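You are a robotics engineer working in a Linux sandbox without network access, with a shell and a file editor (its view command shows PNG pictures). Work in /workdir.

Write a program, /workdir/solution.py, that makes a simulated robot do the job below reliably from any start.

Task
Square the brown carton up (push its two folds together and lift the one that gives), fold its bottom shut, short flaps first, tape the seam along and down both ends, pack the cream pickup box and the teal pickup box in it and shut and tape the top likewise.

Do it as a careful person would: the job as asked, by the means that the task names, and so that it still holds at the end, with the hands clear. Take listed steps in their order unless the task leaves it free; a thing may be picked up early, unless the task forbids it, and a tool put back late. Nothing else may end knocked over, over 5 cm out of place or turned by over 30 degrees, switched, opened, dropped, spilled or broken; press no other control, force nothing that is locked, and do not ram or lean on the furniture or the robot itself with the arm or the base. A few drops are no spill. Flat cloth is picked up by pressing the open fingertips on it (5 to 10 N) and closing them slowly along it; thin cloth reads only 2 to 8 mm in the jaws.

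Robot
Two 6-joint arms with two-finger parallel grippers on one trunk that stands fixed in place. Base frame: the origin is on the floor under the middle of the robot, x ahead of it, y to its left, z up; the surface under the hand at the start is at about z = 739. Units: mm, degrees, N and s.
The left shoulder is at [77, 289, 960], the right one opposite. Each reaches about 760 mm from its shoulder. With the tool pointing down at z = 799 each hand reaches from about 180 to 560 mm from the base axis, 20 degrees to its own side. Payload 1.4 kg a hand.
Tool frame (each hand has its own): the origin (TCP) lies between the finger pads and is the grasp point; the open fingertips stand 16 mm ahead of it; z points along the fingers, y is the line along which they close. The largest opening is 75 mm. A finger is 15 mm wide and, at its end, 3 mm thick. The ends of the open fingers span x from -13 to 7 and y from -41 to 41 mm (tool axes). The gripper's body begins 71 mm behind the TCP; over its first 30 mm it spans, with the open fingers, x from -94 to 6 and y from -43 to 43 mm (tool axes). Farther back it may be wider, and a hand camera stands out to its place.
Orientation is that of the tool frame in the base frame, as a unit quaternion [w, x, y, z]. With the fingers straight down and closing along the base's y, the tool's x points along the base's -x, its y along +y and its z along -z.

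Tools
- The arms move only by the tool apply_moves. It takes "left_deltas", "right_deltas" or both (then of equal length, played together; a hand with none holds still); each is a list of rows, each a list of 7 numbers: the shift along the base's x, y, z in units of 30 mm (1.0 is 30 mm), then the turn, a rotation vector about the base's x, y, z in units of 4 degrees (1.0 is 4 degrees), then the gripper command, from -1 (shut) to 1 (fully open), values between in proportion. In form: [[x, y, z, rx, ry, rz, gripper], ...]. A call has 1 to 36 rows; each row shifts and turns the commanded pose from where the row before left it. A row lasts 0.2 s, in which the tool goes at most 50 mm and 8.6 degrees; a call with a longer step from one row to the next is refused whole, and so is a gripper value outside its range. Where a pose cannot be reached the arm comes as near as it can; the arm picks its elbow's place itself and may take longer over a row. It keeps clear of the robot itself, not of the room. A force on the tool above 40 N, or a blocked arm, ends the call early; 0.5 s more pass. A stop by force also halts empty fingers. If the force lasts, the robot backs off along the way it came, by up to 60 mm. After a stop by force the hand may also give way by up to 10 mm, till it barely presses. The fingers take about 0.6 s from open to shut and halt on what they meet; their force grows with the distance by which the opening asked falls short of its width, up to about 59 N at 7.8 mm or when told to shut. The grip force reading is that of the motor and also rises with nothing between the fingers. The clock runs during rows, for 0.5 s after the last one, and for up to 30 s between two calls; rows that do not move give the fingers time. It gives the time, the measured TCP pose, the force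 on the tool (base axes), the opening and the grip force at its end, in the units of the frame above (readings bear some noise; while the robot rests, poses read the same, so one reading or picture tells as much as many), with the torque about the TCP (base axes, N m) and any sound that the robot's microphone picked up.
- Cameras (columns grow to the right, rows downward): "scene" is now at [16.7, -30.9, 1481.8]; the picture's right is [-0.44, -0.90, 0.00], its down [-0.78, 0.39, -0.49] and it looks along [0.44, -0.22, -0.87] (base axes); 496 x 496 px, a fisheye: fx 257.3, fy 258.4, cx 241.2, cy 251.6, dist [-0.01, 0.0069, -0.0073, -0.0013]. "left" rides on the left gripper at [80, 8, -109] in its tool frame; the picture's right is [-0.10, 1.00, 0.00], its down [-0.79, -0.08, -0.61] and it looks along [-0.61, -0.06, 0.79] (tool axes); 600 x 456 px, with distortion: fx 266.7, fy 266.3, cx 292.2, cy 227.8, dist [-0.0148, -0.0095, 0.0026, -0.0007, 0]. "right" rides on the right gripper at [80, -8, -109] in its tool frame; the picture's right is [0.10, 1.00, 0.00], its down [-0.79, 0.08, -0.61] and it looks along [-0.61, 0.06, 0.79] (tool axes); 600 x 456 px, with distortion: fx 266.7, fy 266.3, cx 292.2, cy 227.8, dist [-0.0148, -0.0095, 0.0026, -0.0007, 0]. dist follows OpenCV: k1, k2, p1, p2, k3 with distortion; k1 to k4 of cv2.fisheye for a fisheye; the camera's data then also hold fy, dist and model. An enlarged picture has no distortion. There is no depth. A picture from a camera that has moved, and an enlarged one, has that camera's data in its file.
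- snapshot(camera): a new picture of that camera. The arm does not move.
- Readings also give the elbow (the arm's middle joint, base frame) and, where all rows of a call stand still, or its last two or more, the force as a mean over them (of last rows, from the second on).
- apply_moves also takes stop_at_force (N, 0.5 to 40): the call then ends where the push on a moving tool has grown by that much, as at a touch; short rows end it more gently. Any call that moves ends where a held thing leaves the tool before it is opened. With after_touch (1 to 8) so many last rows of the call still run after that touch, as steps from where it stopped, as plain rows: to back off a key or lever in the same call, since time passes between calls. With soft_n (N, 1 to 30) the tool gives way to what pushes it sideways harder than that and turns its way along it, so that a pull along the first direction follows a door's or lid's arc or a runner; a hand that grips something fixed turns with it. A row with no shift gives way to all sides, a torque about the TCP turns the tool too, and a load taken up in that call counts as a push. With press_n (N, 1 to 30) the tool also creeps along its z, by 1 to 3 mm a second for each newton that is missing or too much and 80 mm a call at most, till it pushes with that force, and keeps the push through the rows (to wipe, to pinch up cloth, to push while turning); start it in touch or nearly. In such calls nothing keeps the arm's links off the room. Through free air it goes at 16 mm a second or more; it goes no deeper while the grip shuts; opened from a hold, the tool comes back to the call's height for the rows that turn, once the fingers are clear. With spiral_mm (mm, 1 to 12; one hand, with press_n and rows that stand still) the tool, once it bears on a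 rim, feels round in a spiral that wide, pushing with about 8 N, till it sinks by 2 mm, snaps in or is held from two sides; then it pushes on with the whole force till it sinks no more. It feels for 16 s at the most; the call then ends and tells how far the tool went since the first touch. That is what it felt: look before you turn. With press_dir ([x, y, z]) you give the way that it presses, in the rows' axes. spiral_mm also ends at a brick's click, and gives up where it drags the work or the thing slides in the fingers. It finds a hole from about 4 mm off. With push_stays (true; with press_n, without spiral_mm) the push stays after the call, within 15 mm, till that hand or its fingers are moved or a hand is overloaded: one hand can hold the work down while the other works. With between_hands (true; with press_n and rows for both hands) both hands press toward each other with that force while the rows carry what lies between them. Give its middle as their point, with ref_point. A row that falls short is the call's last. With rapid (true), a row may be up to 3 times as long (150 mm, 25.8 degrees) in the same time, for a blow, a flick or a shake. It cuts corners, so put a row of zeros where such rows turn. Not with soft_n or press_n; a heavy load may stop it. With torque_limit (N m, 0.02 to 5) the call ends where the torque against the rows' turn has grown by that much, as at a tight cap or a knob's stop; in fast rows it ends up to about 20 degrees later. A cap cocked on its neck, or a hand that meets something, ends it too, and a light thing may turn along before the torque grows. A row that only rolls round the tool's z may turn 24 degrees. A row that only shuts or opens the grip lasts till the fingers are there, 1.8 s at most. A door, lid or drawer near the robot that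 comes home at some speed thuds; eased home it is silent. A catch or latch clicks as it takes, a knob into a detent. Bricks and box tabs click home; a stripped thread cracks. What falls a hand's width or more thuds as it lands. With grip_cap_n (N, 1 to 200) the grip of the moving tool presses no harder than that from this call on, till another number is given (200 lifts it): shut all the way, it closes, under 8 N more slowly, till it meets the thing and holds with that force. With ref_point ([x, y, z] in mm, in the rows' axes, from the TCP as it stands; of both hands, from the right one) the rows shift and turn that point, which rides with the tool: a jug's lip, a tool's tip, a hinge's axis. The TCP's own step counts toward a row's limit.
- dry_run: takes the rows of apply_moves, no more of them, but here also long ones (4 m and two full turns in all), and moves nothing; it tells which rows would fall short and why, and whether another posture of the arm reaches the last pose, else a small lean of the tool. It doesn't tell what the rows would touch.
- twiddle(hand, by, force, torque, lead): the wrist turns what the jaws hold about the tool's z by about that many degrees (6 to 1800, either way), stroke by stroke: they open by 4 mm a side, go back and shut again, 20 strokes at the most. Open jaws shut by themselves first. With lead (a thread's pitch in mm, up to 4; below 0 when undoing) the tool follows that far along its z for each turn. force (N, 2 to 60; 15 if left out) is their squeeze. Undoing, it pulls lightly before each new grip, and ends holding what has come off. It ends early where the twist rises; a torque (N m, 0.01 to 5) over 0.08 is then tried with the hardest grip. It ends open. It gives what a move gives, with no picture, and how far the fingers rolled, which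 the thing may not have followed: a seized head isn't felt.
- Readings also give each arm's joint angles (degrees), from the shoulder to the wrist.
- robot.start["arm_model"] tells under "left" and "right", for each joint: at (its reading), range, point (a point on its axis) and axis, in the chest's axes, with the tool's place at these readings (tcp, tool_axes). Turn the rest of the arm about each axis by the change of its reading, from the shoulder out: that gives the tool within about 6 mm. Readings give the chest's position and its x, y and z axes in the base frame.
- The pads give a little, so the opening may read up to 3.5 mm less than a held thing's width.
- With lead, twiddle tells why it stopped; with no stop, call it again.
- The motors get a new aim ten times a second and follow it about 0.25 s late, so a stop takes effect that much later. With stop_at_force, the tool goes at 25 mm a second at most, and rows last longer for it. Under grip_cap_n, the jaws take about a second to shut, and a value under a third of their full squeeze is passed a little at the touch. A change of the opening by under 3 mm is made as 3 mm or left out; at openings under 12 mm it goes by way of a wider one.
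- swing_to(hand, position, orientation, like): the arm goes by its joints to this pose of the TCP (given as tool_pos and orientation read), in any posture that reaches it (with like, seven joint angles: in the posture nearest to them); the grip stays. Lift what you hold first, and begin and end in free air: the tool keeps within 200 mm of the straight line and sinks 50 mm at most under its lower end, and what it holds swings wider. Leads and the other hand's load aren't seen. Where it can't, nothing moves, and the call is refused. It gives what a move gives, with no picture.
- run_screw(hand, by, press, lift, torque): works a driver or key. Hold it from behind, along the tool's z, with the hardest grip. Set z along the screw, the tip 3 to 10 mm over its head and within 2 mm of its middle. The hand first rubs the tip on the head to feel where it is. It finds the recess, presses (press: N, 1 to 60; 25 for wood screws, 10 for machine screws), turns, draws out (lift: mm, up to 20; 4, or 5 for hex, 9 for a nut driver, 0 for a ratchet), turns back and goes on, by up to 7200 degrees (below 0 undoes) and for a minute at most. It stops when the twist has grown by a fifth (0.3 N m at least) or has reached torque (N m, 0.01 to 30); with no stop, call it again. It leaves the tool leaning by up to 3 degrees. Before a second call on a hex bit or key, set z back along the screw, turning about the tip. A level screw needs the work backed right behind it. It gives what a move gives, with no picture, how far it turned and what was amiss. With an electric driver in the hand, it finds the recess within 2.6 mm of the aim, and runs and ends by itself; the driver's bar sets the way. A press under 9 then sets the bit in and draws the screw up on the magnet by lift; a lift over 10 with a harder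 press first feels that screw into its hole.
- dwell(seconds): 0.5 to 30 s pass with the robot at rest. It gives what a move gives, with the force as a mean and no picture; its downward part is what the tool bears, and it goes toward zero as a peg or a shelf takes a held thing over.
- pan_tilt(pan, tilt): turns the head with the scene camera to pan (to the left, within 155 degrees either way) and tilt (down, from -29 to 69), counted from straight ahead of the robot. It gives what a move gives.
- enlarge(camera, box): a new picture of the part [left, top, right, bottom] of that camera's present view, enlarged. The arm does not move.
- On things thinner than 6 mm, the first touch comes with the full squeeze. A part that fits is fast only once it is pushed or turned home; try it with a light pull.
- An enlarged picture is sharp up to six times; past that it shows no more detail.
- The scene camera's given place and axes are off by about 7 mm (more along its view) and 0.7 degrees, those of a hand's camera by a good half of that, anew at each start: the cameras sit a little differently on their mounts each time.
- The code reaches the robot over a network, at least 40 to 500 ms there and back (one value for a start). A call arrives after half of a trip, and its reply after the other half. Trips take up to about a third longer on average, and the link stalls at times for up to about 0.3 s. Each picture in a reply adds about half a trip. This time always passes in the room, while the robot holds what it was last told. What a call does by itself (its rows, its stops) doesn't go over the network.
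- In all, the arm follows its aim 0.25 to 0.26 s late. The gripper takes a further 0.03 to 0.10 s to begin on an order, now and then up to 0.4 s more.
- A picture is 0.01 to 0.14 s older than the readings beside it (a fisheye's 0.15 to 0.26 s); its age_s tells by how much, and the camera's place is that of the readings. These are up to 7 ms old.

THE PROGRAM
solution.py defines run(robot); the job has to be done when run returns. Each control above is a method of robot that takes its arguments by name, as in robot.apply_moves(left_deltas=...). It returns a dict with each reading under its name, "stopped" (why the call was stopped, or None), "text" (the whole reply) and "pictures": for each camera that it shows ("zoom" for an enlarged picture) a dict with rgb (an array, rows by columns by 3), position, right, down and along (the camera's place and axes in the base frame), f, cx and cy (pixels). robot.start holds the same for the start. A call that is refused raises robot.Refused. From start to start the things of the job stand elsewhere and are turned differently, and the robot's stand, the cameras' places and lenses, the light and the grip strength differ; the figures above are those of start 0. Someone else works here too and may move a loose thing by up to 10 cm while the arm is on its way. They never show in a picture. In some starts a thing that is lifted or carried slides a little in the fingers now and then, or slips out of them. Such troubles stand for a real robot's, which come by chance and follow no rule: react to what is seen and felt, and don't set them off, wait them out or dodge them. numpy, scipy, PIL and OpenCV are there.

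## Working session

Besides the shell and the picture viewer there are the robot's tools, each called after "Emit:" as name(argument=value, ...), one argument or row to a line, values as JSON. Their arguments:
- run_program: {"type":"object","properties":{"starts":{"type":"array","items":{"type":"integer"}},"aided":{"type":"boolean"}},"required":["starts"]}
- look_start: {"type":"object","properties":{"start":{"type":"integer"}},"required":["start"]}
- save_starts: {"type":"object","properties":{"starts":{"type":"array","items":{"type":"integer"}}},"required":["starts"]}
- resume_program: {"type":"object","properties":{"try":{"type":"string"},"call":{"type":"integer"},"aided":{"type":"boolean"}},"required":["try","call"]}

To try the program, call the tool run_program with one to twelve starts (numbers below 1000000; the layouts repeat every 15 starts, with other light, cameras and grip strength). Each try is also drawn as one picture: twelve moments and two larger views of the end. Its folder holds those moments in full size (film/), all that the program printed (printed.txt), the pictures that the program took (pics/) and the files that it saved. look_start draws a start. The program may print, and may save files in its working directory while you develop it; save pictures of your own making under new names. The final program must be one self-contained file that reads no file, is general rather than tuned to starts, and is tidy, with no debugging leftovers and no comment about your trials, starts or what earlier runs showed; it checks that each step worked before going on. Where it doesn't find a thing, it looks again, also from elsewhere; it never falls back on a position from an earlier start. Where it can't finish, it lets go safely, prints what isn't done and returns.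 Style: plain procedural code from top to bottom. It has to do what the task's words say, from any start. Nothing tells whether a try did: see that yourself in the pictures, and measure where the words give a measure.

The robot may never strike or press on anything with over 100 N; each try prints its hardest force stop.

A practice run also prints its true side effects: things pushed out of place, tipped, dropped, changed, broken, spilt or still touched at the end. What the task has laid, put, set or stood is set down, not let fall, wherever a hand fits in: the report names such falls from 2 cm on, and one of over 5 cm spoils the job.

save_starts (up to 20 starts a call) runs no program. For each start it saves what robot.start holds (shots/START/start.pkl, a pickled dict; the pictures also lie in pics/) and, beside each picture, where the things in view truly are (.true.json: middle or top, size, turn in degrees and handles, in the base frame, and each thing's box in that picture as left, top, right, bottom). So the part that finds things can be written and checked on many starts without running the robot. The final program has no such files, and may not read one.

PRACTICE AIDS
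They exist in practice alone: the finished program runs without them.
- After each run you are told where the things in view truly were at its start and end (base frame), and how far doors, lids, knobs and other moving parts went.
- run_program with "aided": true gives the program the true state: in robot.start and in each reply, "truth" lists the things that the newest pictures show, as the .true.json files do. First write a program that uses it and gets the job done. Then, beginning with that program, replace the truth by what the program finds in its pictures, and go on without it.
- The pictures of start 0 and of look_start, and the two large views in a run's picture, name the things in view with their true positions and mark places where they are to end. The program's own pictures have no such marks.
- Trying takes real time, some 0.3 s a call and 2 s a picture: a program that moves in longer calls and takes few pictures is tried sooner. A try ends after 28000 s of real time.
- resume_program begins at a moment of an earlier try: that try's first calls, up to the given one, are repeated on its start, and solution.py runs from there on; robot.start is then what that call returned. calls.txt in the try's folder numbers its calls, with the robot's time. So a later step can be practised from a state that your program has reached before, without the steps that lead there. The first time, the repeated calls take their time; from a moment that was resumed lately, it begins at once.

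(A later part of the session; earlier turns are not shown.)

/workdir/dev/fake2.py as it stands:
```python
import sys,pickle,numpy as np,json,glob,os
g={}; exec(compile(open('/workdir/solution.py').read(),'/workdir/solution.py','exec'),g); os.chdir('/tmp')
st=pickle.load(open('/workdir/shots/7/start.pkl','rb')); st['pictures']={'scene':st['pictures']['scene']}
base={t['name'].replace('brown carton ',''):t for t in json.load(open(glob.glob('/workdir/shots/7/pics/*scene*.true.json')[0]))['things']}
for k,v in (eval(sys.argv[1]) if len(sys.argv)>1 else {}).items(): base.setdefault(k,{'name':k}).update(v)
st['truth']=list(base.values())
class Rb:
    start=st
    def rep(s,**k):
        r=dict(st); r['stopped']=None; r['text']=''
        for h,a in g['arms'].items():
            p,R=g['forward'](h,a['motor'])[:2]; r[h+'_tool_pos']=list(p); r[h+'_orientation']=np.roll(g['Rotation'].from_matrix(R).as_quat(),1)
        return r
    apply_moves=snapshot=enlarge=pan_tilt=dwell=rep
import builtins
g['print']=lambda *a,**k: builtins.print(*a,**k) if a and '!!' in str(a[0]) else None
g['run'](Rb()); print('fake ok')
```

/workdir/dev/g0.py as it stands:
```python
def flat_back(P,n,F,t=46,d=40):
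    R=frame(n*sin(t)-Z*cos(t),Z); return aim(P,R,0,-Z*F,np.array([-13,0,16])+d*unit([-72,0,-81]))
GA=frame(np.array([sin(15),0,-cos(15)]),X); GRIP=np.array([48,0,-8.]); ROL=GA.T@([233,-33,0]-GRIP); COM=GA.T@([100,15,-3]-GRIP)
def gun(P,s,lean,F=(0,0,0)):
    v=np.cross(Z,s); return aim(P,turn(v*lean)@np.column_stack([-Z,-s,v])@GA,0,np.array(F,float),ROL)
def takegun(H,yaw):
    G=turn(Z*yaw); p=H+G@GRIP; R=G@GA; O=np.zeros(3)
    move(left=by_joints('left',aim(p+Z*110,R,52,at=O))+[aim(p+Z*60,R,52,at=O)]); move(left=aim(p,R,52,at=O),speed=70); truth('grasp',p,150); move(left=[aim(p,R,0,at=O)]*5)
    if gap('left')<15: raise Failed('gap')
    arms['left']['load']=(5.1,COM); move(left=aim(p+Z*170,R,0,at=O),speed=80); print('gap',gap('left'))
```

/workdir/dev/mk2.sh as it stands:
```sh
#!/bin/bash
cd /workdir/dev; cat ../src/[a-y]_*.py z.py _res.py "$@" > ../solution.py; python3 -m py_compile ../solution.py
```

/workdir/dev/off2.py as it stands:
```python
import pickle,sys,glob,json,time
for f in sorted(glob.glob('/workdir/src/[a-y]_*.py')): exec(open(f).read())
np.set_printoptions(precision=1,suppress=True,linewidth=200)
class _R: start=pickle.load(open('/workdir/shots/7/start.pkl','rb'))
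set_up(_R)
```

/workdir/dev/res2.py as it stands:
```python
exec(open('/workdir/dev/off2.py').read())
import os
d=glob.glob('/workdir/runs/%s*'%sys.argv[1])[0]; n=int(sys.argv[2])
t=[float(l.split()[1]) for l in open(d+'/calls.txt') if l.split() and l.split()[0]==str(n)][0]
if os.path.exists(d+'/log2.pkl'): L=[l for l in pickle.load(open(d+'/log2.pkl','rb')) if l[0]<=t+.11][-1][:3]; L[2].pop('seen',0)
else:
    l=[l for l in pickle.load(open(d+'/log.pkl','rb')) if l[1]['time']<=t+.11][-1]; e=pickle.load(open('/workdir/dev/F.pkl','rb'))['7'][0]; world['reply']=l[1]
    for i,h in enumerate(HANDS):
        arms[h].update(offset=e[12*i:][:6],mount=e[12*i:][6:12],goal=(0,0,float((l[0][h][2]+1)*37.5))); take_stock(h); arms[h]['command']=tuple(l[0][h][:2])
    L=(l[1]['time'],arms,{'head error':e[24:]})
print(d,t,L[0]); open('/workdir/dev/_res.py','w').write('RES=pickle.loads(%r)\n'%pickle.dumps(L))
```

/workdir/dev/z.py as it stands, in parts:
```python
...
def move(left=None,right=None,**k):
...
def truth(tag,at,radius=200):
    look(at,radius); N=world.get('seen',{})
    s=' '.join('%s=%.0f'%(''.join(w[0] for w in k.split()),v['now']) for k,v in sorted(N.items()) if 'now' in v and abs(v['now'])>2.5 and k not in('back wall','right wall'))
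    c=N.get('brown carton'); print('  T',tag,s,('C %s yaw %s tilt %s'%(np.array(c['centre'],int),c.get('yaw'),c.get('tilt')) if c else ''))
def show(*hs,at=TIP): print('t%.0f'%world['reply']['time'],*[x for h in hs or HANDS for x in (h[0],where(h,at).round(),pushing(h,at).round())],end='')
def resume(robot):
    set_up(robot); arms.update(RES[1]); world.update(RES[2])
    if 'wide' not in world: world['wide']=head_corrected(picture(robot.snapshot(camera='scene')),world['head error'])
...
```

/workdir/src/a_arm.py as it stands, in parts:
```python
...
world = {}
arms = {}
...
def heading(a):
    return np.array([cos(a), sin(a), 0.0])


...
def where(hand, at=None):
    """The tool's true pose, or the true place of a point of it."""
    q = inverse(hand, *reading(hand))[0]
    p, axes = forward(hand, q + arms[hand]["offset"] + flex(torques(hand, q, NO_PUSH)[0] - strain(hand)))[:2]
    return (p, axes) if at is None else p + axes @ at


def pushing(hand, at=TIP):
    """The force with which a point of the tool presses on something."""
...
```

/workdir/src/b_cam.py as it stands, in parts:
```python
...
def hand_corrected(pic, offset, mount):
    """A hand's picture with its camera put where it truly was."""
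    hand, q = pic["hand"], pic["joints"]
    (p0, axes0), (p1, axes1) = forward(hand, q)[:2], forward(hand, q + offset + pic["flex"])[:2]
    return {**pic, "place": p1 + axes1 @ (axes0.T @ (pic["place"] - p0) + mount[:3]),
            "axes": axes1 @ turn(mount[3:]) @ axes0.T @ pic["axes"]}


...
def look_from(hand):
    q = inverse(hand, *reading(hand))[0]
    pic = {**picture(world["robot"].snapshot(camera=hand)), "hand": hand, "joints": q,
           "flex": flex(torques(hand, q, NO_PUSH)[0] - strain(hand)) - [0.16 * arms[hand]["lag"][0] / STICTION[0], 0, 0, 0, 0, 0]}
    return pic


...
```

View /workdir/m.png

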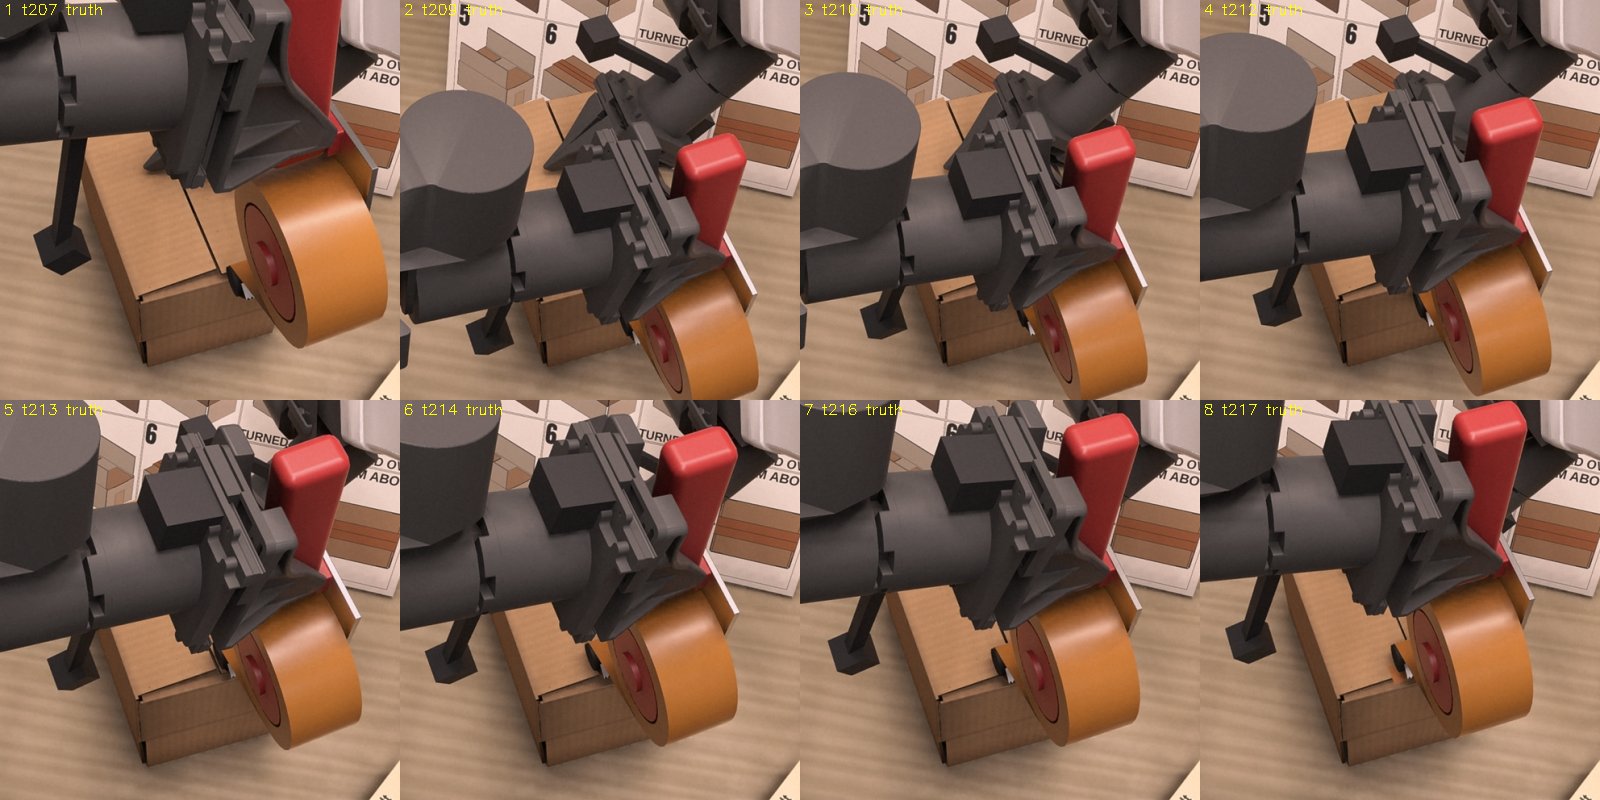

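```bash
cd /workdir/dev && cat > crop.py <<'E'
import sys,pickle,glob,cv2,numpy as np
d=sorted(glob.glob('/workdir/runs/%s*'%sys.argv[1]))[-1]; P=pickle.load(open(d+'/pics.pkl','rb')); x0,y0,x1,y1,k=map(int,sys.argv[2].split(','))
cv2.imwrite('/workdir/m.png',np.hstack([cv2.resize(P[int(i)]['rgb'][y0:y1,x0:x1,::-1],None,fx=k,fy=k,interpolation=cv2.INTER_CUBIC) for i in sys.argv[3:]]))
E
python3 crop.py 040 170,280,340,460,3 4 7 8
```

```text
(no output)
```

View /workdir/m.png

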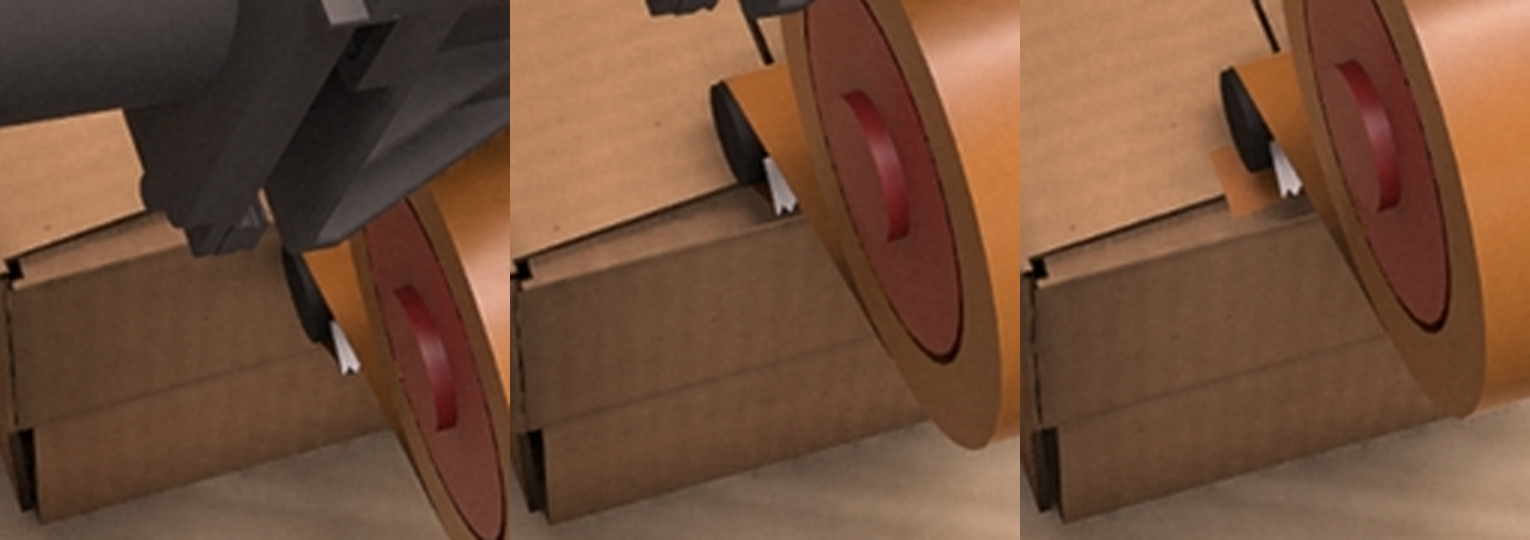

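```bash
cd /workdir/dev && cat >> g0.py <<'E'
def hpic(hand):
    p=look_from(hand); PICS.append({**hand_corrected(p,arms[hand]['offset'],arms[hand]['mount']),'truth':world.get('seen'),'time':world['reply']['time'],'by':hand})
E
cat > f3.py <<'E'
def main(robot):
    resume(robot); c=np.array([401,33,899.]); s=heading(25.5); v=heading(115.5); n=heading(115); P=np.array([418,31,900.])
    def g(x,z,lean,fx=0,fz=0): return gun(c+s*x+Z*z,s,lean,s*fx-Z*fz)
    def pr(w):
        show('left',at=ROL); truth(w,c,170)
    move(right=[flat_back(P+Z*15,n,0),flat_back(P+Z*30-v*120,n,0)],speed=80); pr('off')
    for w in ((-50,12,10,0,8),(0,12,20,0,8),(50,12,35,0,8),(85,12,50,0,8)):
        move(left=g(*w),speed=40); pr(w)
E
python3 res2.py 040 158 && ./mk2.sh g0.py f3.py && python3 fake2.py
```

```text
/workdir/runs/040_start7 216.9 216.8
fake ok
```

Emit:
resume_program(
  try="040_start7",
  call=158,
  aided=true,
)

```text
start 7: the program ran to its end; ended at 231 s after 10 calls; force stops 0; side effects: tape gun is still touched; picture: runs/041_start7/film.png
truly, at the start (base frame, mm): cream pickup box middle [253.0, -195.0, 755.0], turned -36.0 degrees; brown carton inside top [299.0, 141.0, 811.0], turned -77.0 degrees; teal pickup box middle [374.0, -220.0, 755.0], turned -57.0 degrees; brown carton left wall middle [331.0, 179.0, 746.0], turned to 2.0 degrees (shut 90.0, open 0.0); brown carton left bottom flap middle [255.0, 162.0, 746.0], turned to 0.0 degrees (shut 90.0, open 0.0); brown carton front bottom flap middle [258.0, 132.0, 740.0], turned to 0.0 degrees (shut 90.0, open 0.0); brown carton left top flap middle [406.0, 197.0, 746.0], turned to 0.0 degrees (shut 90.0, open 0.0); brown carton front top flap middle [417.0, 168.0, 740.0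], turned to 0.0 degrees (shut 90.0, open 0.0); brown carton back wall middle [369.0, 14.0, 748.0], turned to 178.0 degrees (shut 90.0, open 0.0); brown carton back bottom flap middle [290.0, -5.0, 748.0], turned to 0.0 degrees (shut 90.0, open 0.0); brown carton back top flap middle [449.0, 32.0, 748.0], turned to 0.0 degrees (shut 90.0, open 0.0); carton leaflet middle [648.0, -24.0, 871.0], turned -101.0 degrees; red tape gun middle [413.0, 458.0, 767.0], turned -29.0 degrees; green jack plug middle [481.0, -459.0, 780.0], turned -93.0 degrees
truly, at the end (base frame, mm): brown carton middle [380.0, 90.0, 854.0], turned -156.0 degrees; cream pickup box middle [253.0, -195.0, 755.0], turned -36.0 degrees; brown carton inside top [409.0, 25.0, 894.0], turned -156.0 degrees; teal pickup box middle [336.0, -289.0, 755.0], turned -56.0 degrees; red tape gun middle [557.0, 82.0, 1048.0], turned -154.0 degrees; brown carton back bottom flap middle [419.0, -11.0, 901.0], turned to 89.0 degrees (shut 90.0, open 0.0); brown carton back wall middle [433.0, -43.0, 854.0], turned to 92.6 degrees (shut 90.0, open 0.0); brown carton left bottom flap middle [466.0, 52.0, 894.0], turned to 92.9 degrees (shut 90.0, open 0.0); brown carton right bottom flap middle [347.0, -5.0, 895.0], turned to 92.0 degrees (shut 90.0, open 0.0); brown carton front bottom flap middle [395.0, 58.0, 900.0], turned to 89.4 degrees (shut 90.0, open 0.0); brown carton left wall middle [500.0, 65.0, 854.0], turned to 87.4 degrees (shut 90.0, open 0.0); brown carton right wall middle [314.0, -18.0, 854.0], turned to 87.4 degrees (shut 90.0, open 0.0); brown carton back top flap middle [432.0, -42.0, 773.0], turned to 2.5 degrees (shut 90.0, open 0.0); carton leaflet middle [648.0, -24.0, 871.0], turned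 -101.0 degrees; brown carton right top flap middle [313.0, -18.0, 777.0], turned to -0.0 degrees (shut 90.0, open 0.0); brown carton front top flap middle [380.0, 89.0, 773.0], turned to 1.4 degrees (shut 90.0, open 0.0)
truly, parts that move: brown carton left wall turns from 90 (shut) to 0 (open) degrees: 2 at the start, 2 to 87.4 on the way, 87.4 at the end; brown carton left bottom flap turns from 90 (shut) to 0 (open) degrees: 0 at the start, 0 to 92.9 on the way, 92.9 at the end; brown carton front bottom flap turns from 90 (shut) to 0 (open) degrees: 0 at the start, 0 to 89.4 on the way, 89.4 at the end; brown carton left top flap turns from 90 (shut) to 0 (open) degrees: 0 at the start, 0 to 0.8 on the way, 0.8 at the end; brown carton front top flap turns from 90 (shut) to 0 (open) degrees: 0 at the start, 0 to 2.7 on the way, 1.4 at the end; brown carton back wall turns from 90 (shut) to 0 (open) degrees: 178 at the start, 92.6 to 178 on the way, 92.6 at the end; brown carton back bottom flap turns from 90 (shut) to 0 (open) degrees: 0 at the start, 0 to 89 on the way, 89 at the end; brown carton back top flap turns from 90 (shut) to 0 (open) degrees: 0 at the start, 0 to 2.5 on the way, 2.5 at the end
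t220 l [321.  -5. 911.] [ 0. -0. -7.]  T off bbf=89 fbf=89 lbf=93 lw=87 rbf=92 C [380  90 854] yaw -156.0 tilt 90
  !! heard: rip
t222 l [348.   8. 910.] [ 1.  0. -8.]  T (-50, 12, 10, 0, 8) bbf=89 fbf=89 lbf=93 lw=87 rbf=92 C [380  90 854] yaw -156.0 tilt 90
  !! heard: rip, rip
t225 l [395.  29. 909.] [ 0.  0. -7.]  T (0, 12, 20, 0, 8) bbf=89 fbf=89 lbf=93 lw=87 rbf=92 C [380  90 854] yaw -156.0 tilt 90
  !! heard: rip, rip
t228 l [445.  53. 907.] [ 0.  1. -7.]  T (50, 12, 35, 0, 8) bbf=89 fbf=89 lbf=93 lw=87 rbf=92 C [380  90 854] yaw -156.0 tilt 90
  !! heard: rip
t231 l [480.  69. 907.] [ 1. -0. -7.]  T (85, 12, 50, 0, 8) bbf=89 fbf=89 lbf=93 lw=87 rbf=92 C [380  90 854] yaw -156.0 tilt 90
```

```bash
cd /workdir/dev && python3 m2.py 041 3 496
```

```text
/workdir/runs/041_start7 5
```

View /workdir/m.png

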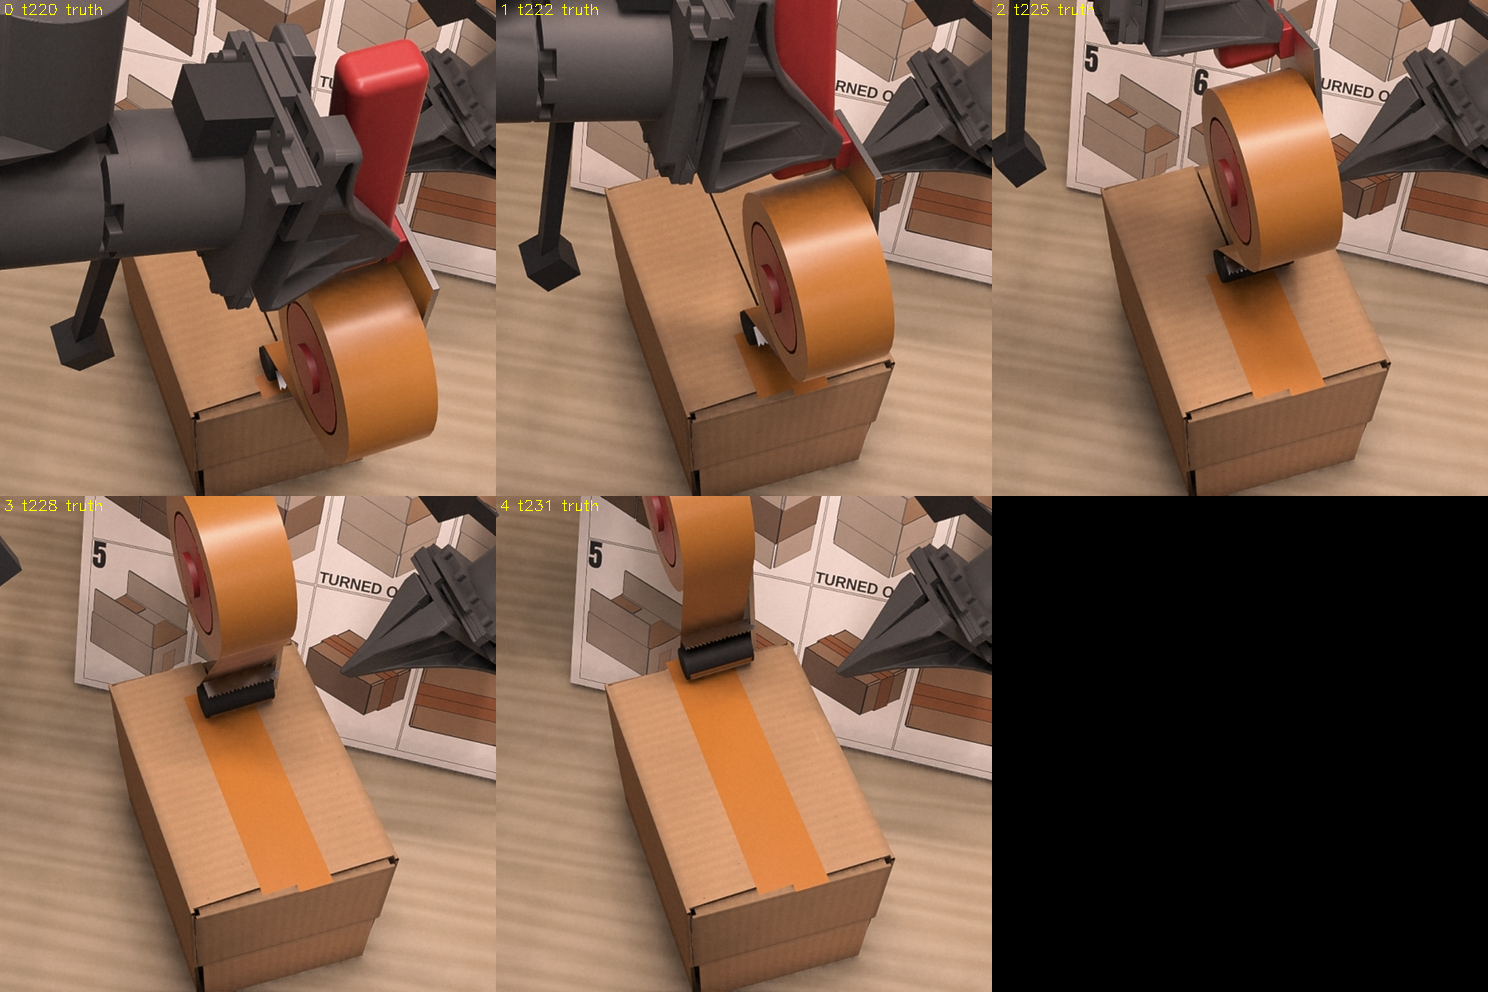

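```bash
cd /workdir/dev && cat > f3.py <<'E'
def main(robot):
    resume(robot); c=np.array([401,33,899.]); s=heading(25.5); v=heading(115.5); n=heading(115); P=c-s*20+v*8; c=c+v*6
    def g(x,z,lean,fx=0,fz=0): return gun(c+s*x+Z*z,s,lean,s*fx-Z*fz)
    def pr(w):
        show('left',at=ROL); truth(w,c,170)
    move(right=[flat_back(P+Z*30,n,0),flat_back(P,n,0),flat_back(P,n,17)],speed=80)
    for w in ((100,8,60,0,7),(108,5,65,-1,4),(114,-3,70,-3,0),(114,-15,70,-3,0),(114,-25,70,-3,0),(114,-25,70,-4,0),(114,-25,70,-5,0),(114,-35,70,-6,0),(114,-55,70,-6,0)):
        move(left=g(*w),speed=40); pr(w)
E
python3 res2.py 041 168 && ./mk2.sh g0.py f3.py && python3 fake2.py
```

```text
/workdir/runs/041_start7 231.3 231.2
!!! reach (-1, 'left', 0, array([  1.,  72.,  21.,  27., -78., -36.])) [('run', 493), ('main', 515)]
!!! reach (-8, 'left', 0, array([  2.,  76.,  21.,  21., -79., -43.])) [('run', 493), ('main', 515)]
!!! reach (-7, 'left', 0, array([  2.,  77.,  21.,  21., -79., -43.])) [('run', 493), ('main', 515)]
!!! reach (-6, 'left', 0, array([  2.,  78.,  21.,  19., -79., -43.])) [('run', 493), ('main', 515)]
!!! reach (-5, 'left', 0, array([  2.,  78.,  21.,  19., -79., -43.])) [('run', 493), ('main', 515)]
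!!! reach (-5, 'left', 0, array([  2.,  78.,  21.,  19., -79., -43.])) [('run', 493), ('main', 515)]
!!! reach (-4, 'left', 0, array([  2.,  79.,  21.,  18., -79., -43.])) [('run', 493), ('main', 515)]
!!! reach (-2, 'left', 0, array([  2.,  81.,  21.,  17., -79., -43.])) [('run', 493), ('main', 515)]
fake ok
```

Emit:
resume_program(
  try="041_start7",
  call=168,
  aided=true,
)

```text
start 7: the program ran to its end; ended at 246 s after 19 calls; force stops 0; side effects: tape gun is still touched; carton back bottom is still touched; picture: runs/042_start7/film.png
truly, at the start (base frame, mm): cream pickup box middle [253.0, -195.0, 755.0], turned -36.0 degrees; brown carton inside top [299.0, 141.0, 811.0], turned -77.0 degrees; teal pickup box middle [374.0, -220.0, 755.0], turned -57.0 degrees; brown carton left wall middle [331.0, 179.0, 746.0], turned to 2.0 degrees (shut 90.0, open 0.0); brown carton left bottom flap middle [255.0, 162.0, 746.0], turned to 0.0 degrees (shut 90.0, open 0.0); brown carton front bottom flap middle [258.0, 132.0, 740.0], turned to 0.0 degrees (shut 90.0, open 0.0); brown carton left top flap middle [406.0, 197.0, 746.0], turned to 0.0 degrees (shut 90.0, open 0.0); brown carton front top flap middle [417.0, 168.0, 740.0], turned to 0.0 degrees (shut 90.0, open 0.0); brown carton back wall middle [369.0, 14.0, 748.0], turned to 178.0 degrees (shut 90.0, open 0.0); brown carton back bottom flap middle [290.0, -5.0, 748.0], turned to 0.0 degrees (shut 90.0, open 0.0); brown carton back top flap middle [449.0, 32.0, 748.0], turned to 0.0 degrees (shut 90.0, open 0.0); carton leaflet middle [648.0, -24.0, 871.0], turned -101.0 degrees; red tape gun middle [413.0, 458.0, 767.0], turned -29.0 degrees; green jack plug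 middle [481.0, -459.0, 780.0], turned -93.0 degrees
truly, at the end (base frame, mm): brown carton middle [381.0, 87.0, 854.0], turned -156.0 degrees; cream pickup box middle [253.0, -195.0, 755.0], turned -36.0 degrees; brown carton inside top [411.0, 22.0, 894.0], turned -156.0 degrees; teal pickup box middle [336.0, -289.0, 755.0], turned -56.0 degrees; brown carton front bottom flap middle [396.0, 55.0, 900.0], turned to 89.4 degrees (shut 90.0, open 0.0); red tape gun middle [570.0, 101.0, 986.0], turned -164.0 degrees; brown carton right bottom flap middle [348.0, -8.0, 895.0], turned to 92.0 degrees (shut 90.0, open 0.0); brown carton back bottom flap middle [420.0, -14.0, 900.0], turned to 89.0 degrees (shut 90.0, open 0.0); brown carton left bottom flap middle [468.0, 49.0, 894.0], turned to 92.9 degrees (shut 90.0, open 0.0); brown carton right wall middle [315.0, -21.0, 854.0], turned to 87.4 degrees (shut 90.0, open 0.0); brown carton back wall middle [434.0, -46.0, 854.0], turned to 92.6 degrees (shut 90.0, open 0.0); brown carton left wall middle [501.0, 62.0, 854.0], turned to 87.4 degrees (shut 90.0, open 0.0); brown carton front top flap middle [381.0, 88.0, 773.0], turned to -0.9 degrees (shut 90.0, open 0.0); brown carton right top flap middle [315.0, -21.0, 777.0], turned to -0.0 degrees (shut 90.0, open 0.0); carton leaflet middle [651.0, -24.0, 871.0], turned -101.0 degrees
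truly, parts that move: brown carton left wall turns from 90 (shut) to 0 (open) degrees: 2 at the start, 2 to 87.4 on the way, 87.4 at the end; brown carton left bottom flap turns from 90 (shut) to 0 (open) degrees: 0 at the start, 0 to 92.9 on the way, 92.9 at the end; brown carton front bottom flap turns from 90 (shut) to 0 (open) degrees: 0 at the start, 0 to 89.4 on the way, 89.4 at the end; brown carton left top flap turns from 90 (shut) to 0 (open) degrees: 0 at the start, 0 to 0 on the way, 0 at the end; brown carton front top flap turns from 90 (shut) to 0 (open) degrees: 0 at the start, -0.9 to 1.5 on the way, -0.9 at the end; brown carton back wall turns from 90 (shut) to 0 (open) degrees: 178 at the start, 92.6 to 178 on the way, 92.6 at the end; brown carton back bottom flap turns from 90 (shut) to 0 (open) degrees: 0 at the start, 0 to 89 on the way, 89 at the end; brown carton back top flap turns from 90 (shut) to 0 (open) degrees: 0 at the start, 0 to 0 on the way, 0 at the end
t236 l [496.  80. 910.] [ 1. -0. -6.]  T (100, 8, 60, 0, 7) bbf=89 fbf=89 lbf=93 lw=87 rbf=92 C [381  88 854] yaw -156.0 tilt 90
!!! reach (-1, 'left', 0, array([  1.,  72.,  21.,  27., -78., -36.])) [('run', 493), ('main', 515)]
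  !! heard: rip
t238 l [491.  82. 912.] [-1.  0. -5.]  T (108, 5, 65, -1, 4) bbf=89 fbf=89 lbf=93 lw=87 rbf=92 C [381  88 854] yaw -156.0 tilt 90
!!! reach (-8, 'left', 0, array([  2.,  76.,  21.,  21., -79., -43.])) [('run', 493), ('main', 515)]
t239 l [470.  81. 917.] [-0.  0. -0.]  T (114, -3, 70, -3, 0) bbf=89 fbf=89 lbf=93 lw=87 rbf=92 C [381  87 854] yaw -156.0 tilt 90
!!! reach (-7, 'left', 0, array([  2.,  77.,  21.,  21., -79., -43.])) [('run', 493), ('main', 515)]
t240 l [472.  82. 910.] [ 0.  0. -0.]  T (114, -15, 70, -3, 0) bbf=89 fbf=89 lbf=93 lw=87 rbf=92 C [381  87 854] yaw -156.0 tilt 90
!!! reach (-6, 'left', 0, array([  2.,  78.,  21.,  19., -79., -43.])) [('run', 493), ('main', 515)]
t242 l [470.  83. 910.] [-0.  0. -1.]  T (114, -25, 70, -3, 0) bbf=89 fbf=89 lbf=93 lw=87 rbf=92 C [381  87 854] yaw -156.0 tilt 90
!!! reach (-5, 'left', 0, array([  2.,  78.,  21.,  19., -79., -43.])) [('run', 493), ('main', 515)]
  !! heard: snap
t242 l [465.  86. 910.] [-1. -1. -2.]  T (114, -25, 70, -4, 0) bbf=89 fbf=89 lbf=93 lw=87 rbf=92 C [381  87 854] yaw -156.0 tilt 90
!!! reach (-5, 'left', 0, array([  2.,  78.,  21.,  19., -79., -43.])) [('run', 493), ('main', 515)]
t243 l [460.  84. 910.] [-1. -0. -1.]  T (114, -25, 70, -5, 0) bbf=89 fbf=89 lbf=93 lw=87 rbf=92 C [381  87 854] yaw -156.0 tilt 90
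!!! reach (-4, 'left', 0, array([  2.,  79.,  21.,  18., -79., -43.])) [('run', 493), ('main', 515)]
t244 l [454.  85. 909.] [-0. -1. -1.]  T (114, -35, 70, -6, 0) bbf=89 fbf=89 lbf=93 lw=87 rbf=92 C [381  87 854] yaw -156.0 tilt 90
!!! reach (-2, 'left', 0, array([  2.,  81.,  21.,  17., -79., -43.])) [('run', 493), ('main', 515)]
t246 l [444.  88. 909.] [ 0. -1. -2.]  T (114, -55, 70, -6, 0) bbf=89 fbf=89 lbf=93 lw=87 rbf=92 C [381  87 854] yaw -156.0 tilt 90
```

```bash
cd /workdir/dev && python3 m2.py 042 4 380 1 3 6 8
```

```text
/workdir/runs/042_start7 9
```

View /workdir/m.png

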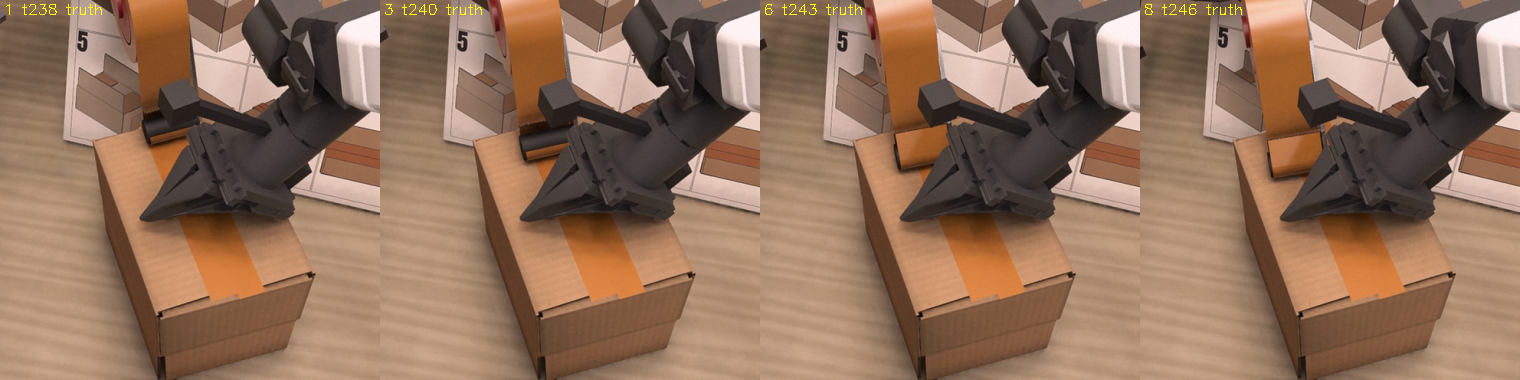

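```bash
cd /workdir/dev
sed -n 137,150p ../runs/040_start7/calls.txt | tr '\n' ';'
cat > f3.py <<'E'
def main(robot):
    resume(robot); c=np.array([398,38,899.]); s=heading(25.5); v=heading(115.5)
    def g(x,z,lean,fx=0,fz=0): return gun(c+s*x+Z*z,s,lean,s*fx-Z*fz)
    def pr(w):
        show('left',at=ROL); truth(w,c-s*100-Z*20,90)
    for w in ((-116,-62,0,1),(-116,-62,0,3),(-116,-56,0,4),(-116,-50,0,5),(-116,-42,0,6),(-116,-34,0,7),(-116,-26,0,8),(-116,-12,0,8),(-116,-12,0,0),(-125,-12,0,0)):
        move(left=g(*w),speed=40); pr(w)
E
python3 res2.py 040 148 && ./mk2.sh g0.py f3.py && python3 fake2.py
```

```text
137 191.8 s apply_moves;138 193.4 s apply_moves;139 193.4 s enlarge;140 195.2 s apply_moves;141 198.2 s apply_moves;142 206.0 s apply_moves;143 207.2 s apply_moves;144 207.2 s enlarge;145 209.2 s apply_moves;146 209.3 s enlarge;147 210.5 s apply_moves;148 210.6 s enlarge;149 212.0 s apply_moves;150 212.0 s enlarge;/workdir/runs/040_start7 210.6 210.5
fake ok
```

Emit:
resume_program(
  try="040_start7",
  call=148,
  aided=true,
)

```text
start 7: the program ran to its end; ended at 221 s after 20 calls; force stops 0; side effects: carton front bottom is still touched; tape gun is still touched; carton back bottom is still touched; picture: runs/043_start7/film.png
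truly, at the start (base frame, mm): cream pickup box middle [253.0, -195.0, 755.0], turned -36.0 degrees; brown carton inside top [299.0, 141.0, 811.0], turned -77.0 degrees; teal pickup box middle [374.0, -220.0, 755.0], turned -57.0 degrees; brown carton left wall middle [331.0, 179.0, 746.0], turned to 2.0 degrees (shut 90.0, open 0.0); brown carton left bottom flap middle [255.0, 162.0, 746.0], turned to 0.0 degrees (shut 90.0, open 0.0); brown carton front bottom flap middle [258.0, 132.0, 740.0], turned to 0.0 degrees (shut 90.0, open 0.0); brown carton left top flap middle [406.0, 197.0, 746.0], turned to 0.0 degrees (shut 90.0, open 0.0); brown carton front top flap middle [417.0, 168.0, 740.0], turned to 0.0 degrees (shut 90.0, open 0.0); brown carton back wall middle [369.0, 14.0, 748.0], turned to 178.0 degrees (shut 90.0, open 0.0); brown carton back bottom flap middle [290.0, -5.0, 748.0], turned to 0.0 degrees (shut 90.0, open 0.0); brown carton back top flap middle [449.0, 32.0, 748.0], turned to 0.0 degrees (shut 90.0, open 0.0); carton leaflet middle [648.0, -24.0, 871.0], turned -101.0 degrees; red tape gun middle [413.0, 458.0, 767.0], turned -29.0 degrees; green jack plug middle [481.0, -459.0, 780.0], turned -93.0 degrees
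truly, at the end (base frame, mm): brown carton middle [379.0, 91.0, 854.0], turned -156.0 degrees; cream pickup box middle [253.0, -195.0, 755.0], turned -36.0 degrees; teal pickup box middle [336.0, -289.0, 755.0], turned -56.0 degrees; brown carton front bottom flap middle [394.0, 59.0, 903.0], turned to 85.9 degrees (shut 90.0, open 0.0); brown carton back bottom flap middle [418.0, -10.0, 903.0], turned to 85.1 degrees (shut 90.0, open 0.0); brown carton left bottom flap middle [466.0, 53.0, 894.0], turned to 92.9 degrees (shut 90.0, open 0.0); red tape gun middle [250.0, -51.0, 1041.0], turned -43.0 degrees; brown carton right bottom flap middle [346.0, -4.0, 895.0], turned to 92.0 degrees (shut 90.0, open 0.0); brown carton left wall middle [499.0, 66.0, 854.0], turned to 87.2 degrees (shut 90.0, open 0.0); brown carton back wall middle [433.0, -42.0, 854.0], turned to 92.8 degrees (shut 90.0, open 0.0); brown carton right wall middle [313.0, -17.0, 854.0], turned to 87.2 degrees (shut 90.0, open 0.0); brown carton front top flap middle [380.0, 90.0, 773.0], turned to 2.5 degrees (shut 90.0, open 0.0); brown carton right top flap middle [313.0, -17.0, 777.0], turned to -0.0 degrees (shut 90.0, open 0.0); carton leaflet middle [648.0, -24.0, 871.0], turned -101.0 degrees
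truly, parts that move: brown carton left wall turns from 90 (shut) to 0 (open) degrees: 2 at the start, 2 to 87.3 on the way, 87.2 at the end; brown carton left bottom flap turns from 90 (shut) to 0 (open) degrees: 0 at the start, 0 to 92.9 on the way, 92.9 at the end; brown carton front bottom flap turns from 90 (shut) to 0 (open) degrees: 0 at the start, 0 to 85.9 on the way, 85.9 at the end; brown carton left top flap turns from 90 (shut) to 0 (open) degrees: 0 at the start, 0 to 0 on the way, 0 at the end; brown carton front top flap turns from 90 (shut) to 0 (open) degrees: 0 at the start, 0 to 2.7 on the way, 2.5 at the end; brown carton back wall turns from 90 (shut) to 0 (open) degrees: 178 at the start, 92.7 to 178 on the way, 92.8 at the end; brown carton back bottom flap turns from 90 (shut) to 0 (open) degrees: 0 at the start, 0 to 85.1 on the way, 85.1 at the end; brown carton back top flap turns from 90 (shut) to 0 (open) degrees: 0 at the start, 0 to 0 on the way, 0 at the end
t212 l [293. -21. 847.] [ 2. -0. -2.]  T (-116, -62, 0, 1) bbf=85 fbf=86 lbf=93 lw=87 rbf=92 C [379  91 854] yaw -156.0 tilt 90
t213 l [292. -21. 847.] [ 4.  0. -2.]  T (-116, -62, 0, 3) bbf=85 fbf=86 lbf=93 lw=87 rbf=92 C [379  91 854] yaw -156.0 tilt 90
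t214 l [292. -18. 848.] [ 4.  2. -0.]  T (-116, -56, 0, 4) bbf=85 fbf=86 lbf=93 lw=87 rbf=92 C [379  91 854] yaw -156.0 tilt 90
  !! heard: rip
t214 l [291. -16. 852.] [ 5.  2. -1.]  T (-116, -50, 0, 5) bbf=85 fbf=86 lbf=93 lw=87 rbf=92 C [379  91 854] yaw -156.0 tilt 90
  !! heard: rip
t216 l [290. -13. 858.] [6. 3. 0.]  T (-116, -42, 0, 6) bbf=85 fbf=86 lbf=93 lw=87 rbf=92 C [379  91 854] yaw -156.0 tilt 90
t217 l [290. -12. 864.] [6. 3. 0.]  T (-116, -34, 0, 7) bbf=85 fbf=86 lbf=93 lw=87 rbf=92 C [379  91 854] yaw -156.0 tilt 90
t218 l [289. -10. 871.] [7. 4. 1.]  T (-116, -26, 0, 8) bbf=85 fbf=86 lbf=93 lw=87 rbf=92 C [379  91 854] yaw -156.0 tilt 90
  !! heard: rip
t219 l [290. -10. 882.] [6. 5. 2.]  T (-116, -12, 0, 8) bbf=85 fbf=86 lbf=93 lw=87 rbf=92 C [379  91 854] yaw -156.0 tilt 90
t220 l [292. -17. 893.] [ 1. -1. -2.]  T (-116, -12, 0, 0) bbf=85 fbf=86 lbf=93 lw=87 rbf=92 C [379  91 854] yaw -156.0 tilt 90
t221 l [290. -19. 896.] [ 1. -2. -3.]  T (-125, -12, 0, 0) bbf=85 fbf=86 lbf=93 lw=87 rbf=92 C [379  91 854] yaw -156.0 tilt 90
```

```bash
cd /workdir/dev && python3 m2.py 043 5 310
```

```text
/workdir/runs/043_start7 10
```

View /workdir/m.png

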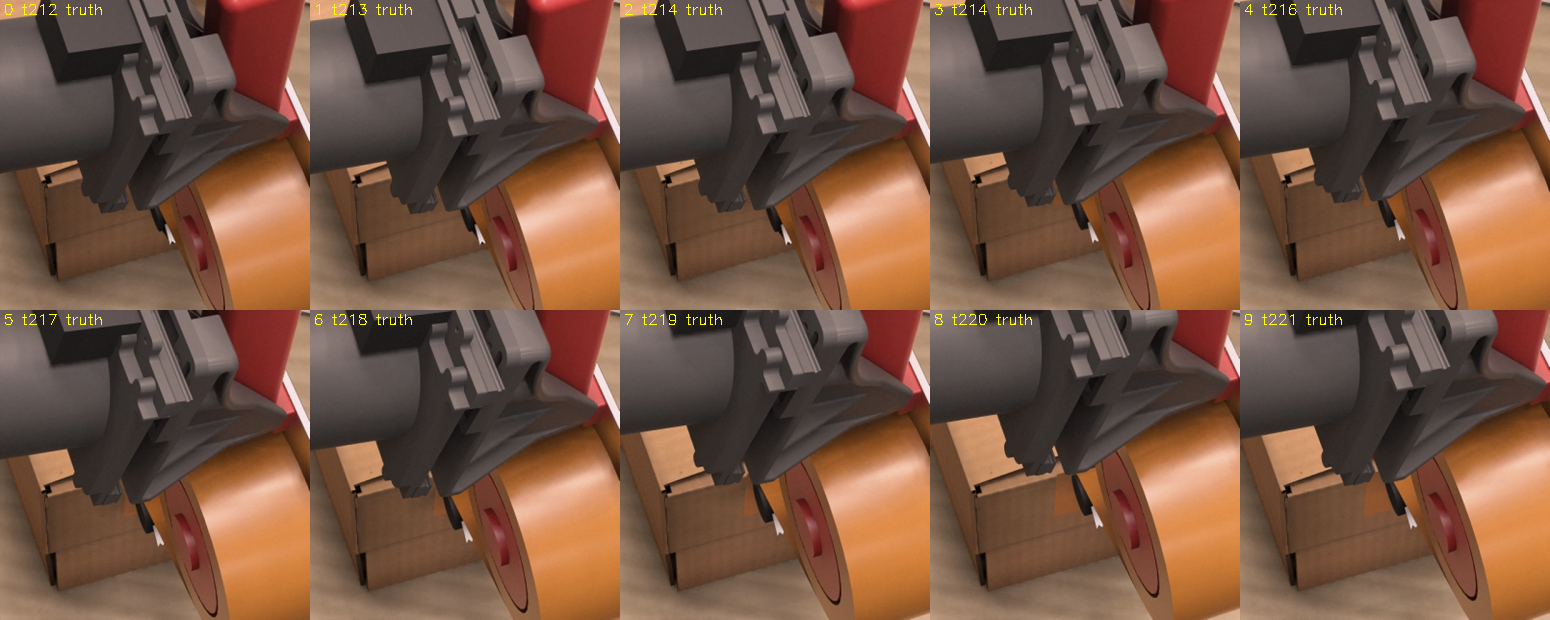

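```bash
cd /workdir/dev && cat > f3.py <<'E'
def main(robot):
    resume(robot); c=np.array([396,41,899.]); s=heading(25.5); v=heading(115.5); n=heading(115); P=np.array([418,31,900.])
    def g(x,z,lean,fx=0,fz=0): return gun(c+s*x+Z*z,s,lean,s*fx-Z*fz)
    def pr(w):
        d=where('left',ROL)-c; print('t%.0f'%world['reply']['time'],np.array([d@s,d@v,d[2]]).round(),pushing('left',ROL).round(),end=''); truth(w,c+s*w[0]*.7,120)
    for w in ((-118,10,0),(-100,16,0),(-98,12,0,0,8),(-80,12,0,0,8)):
        move(left=g(*w),speed=40); pr(w)
    move(right=[flat_back(P+Z*15,n,0),flat_back(P+Z*30-v*120,n,0)],speed=80)
    for w in ((0,12,20,0,8),(95,12,45,0,8)):
        move(left=g(*w),speed=60); pr(w)
    P=c-s*30
    move(right=[flat_back(P+Z*30,n,0),flat_back(P,n,0),flat_back(P,n,17)],speed=80)
    for w in ((105,16,45),(125,10,45),(122,-10,45),(112,-10,45,-3),(112,-12,45,-7),(112,-30,45,-7),(112,-52,45,-7),(112,-52,35,-7),(112,-52,25,-7),(112,-52,25,0),(135,-52,25,0)):
        move(left=g(*w),speed=40); pr(w)
E
python3 res2.py 043 168 && ./mk2.sh g0.py f3.py && python3 fake2.py
```

```text
/workdir/runs/043_start7 221.1 221.1
fake ok
```

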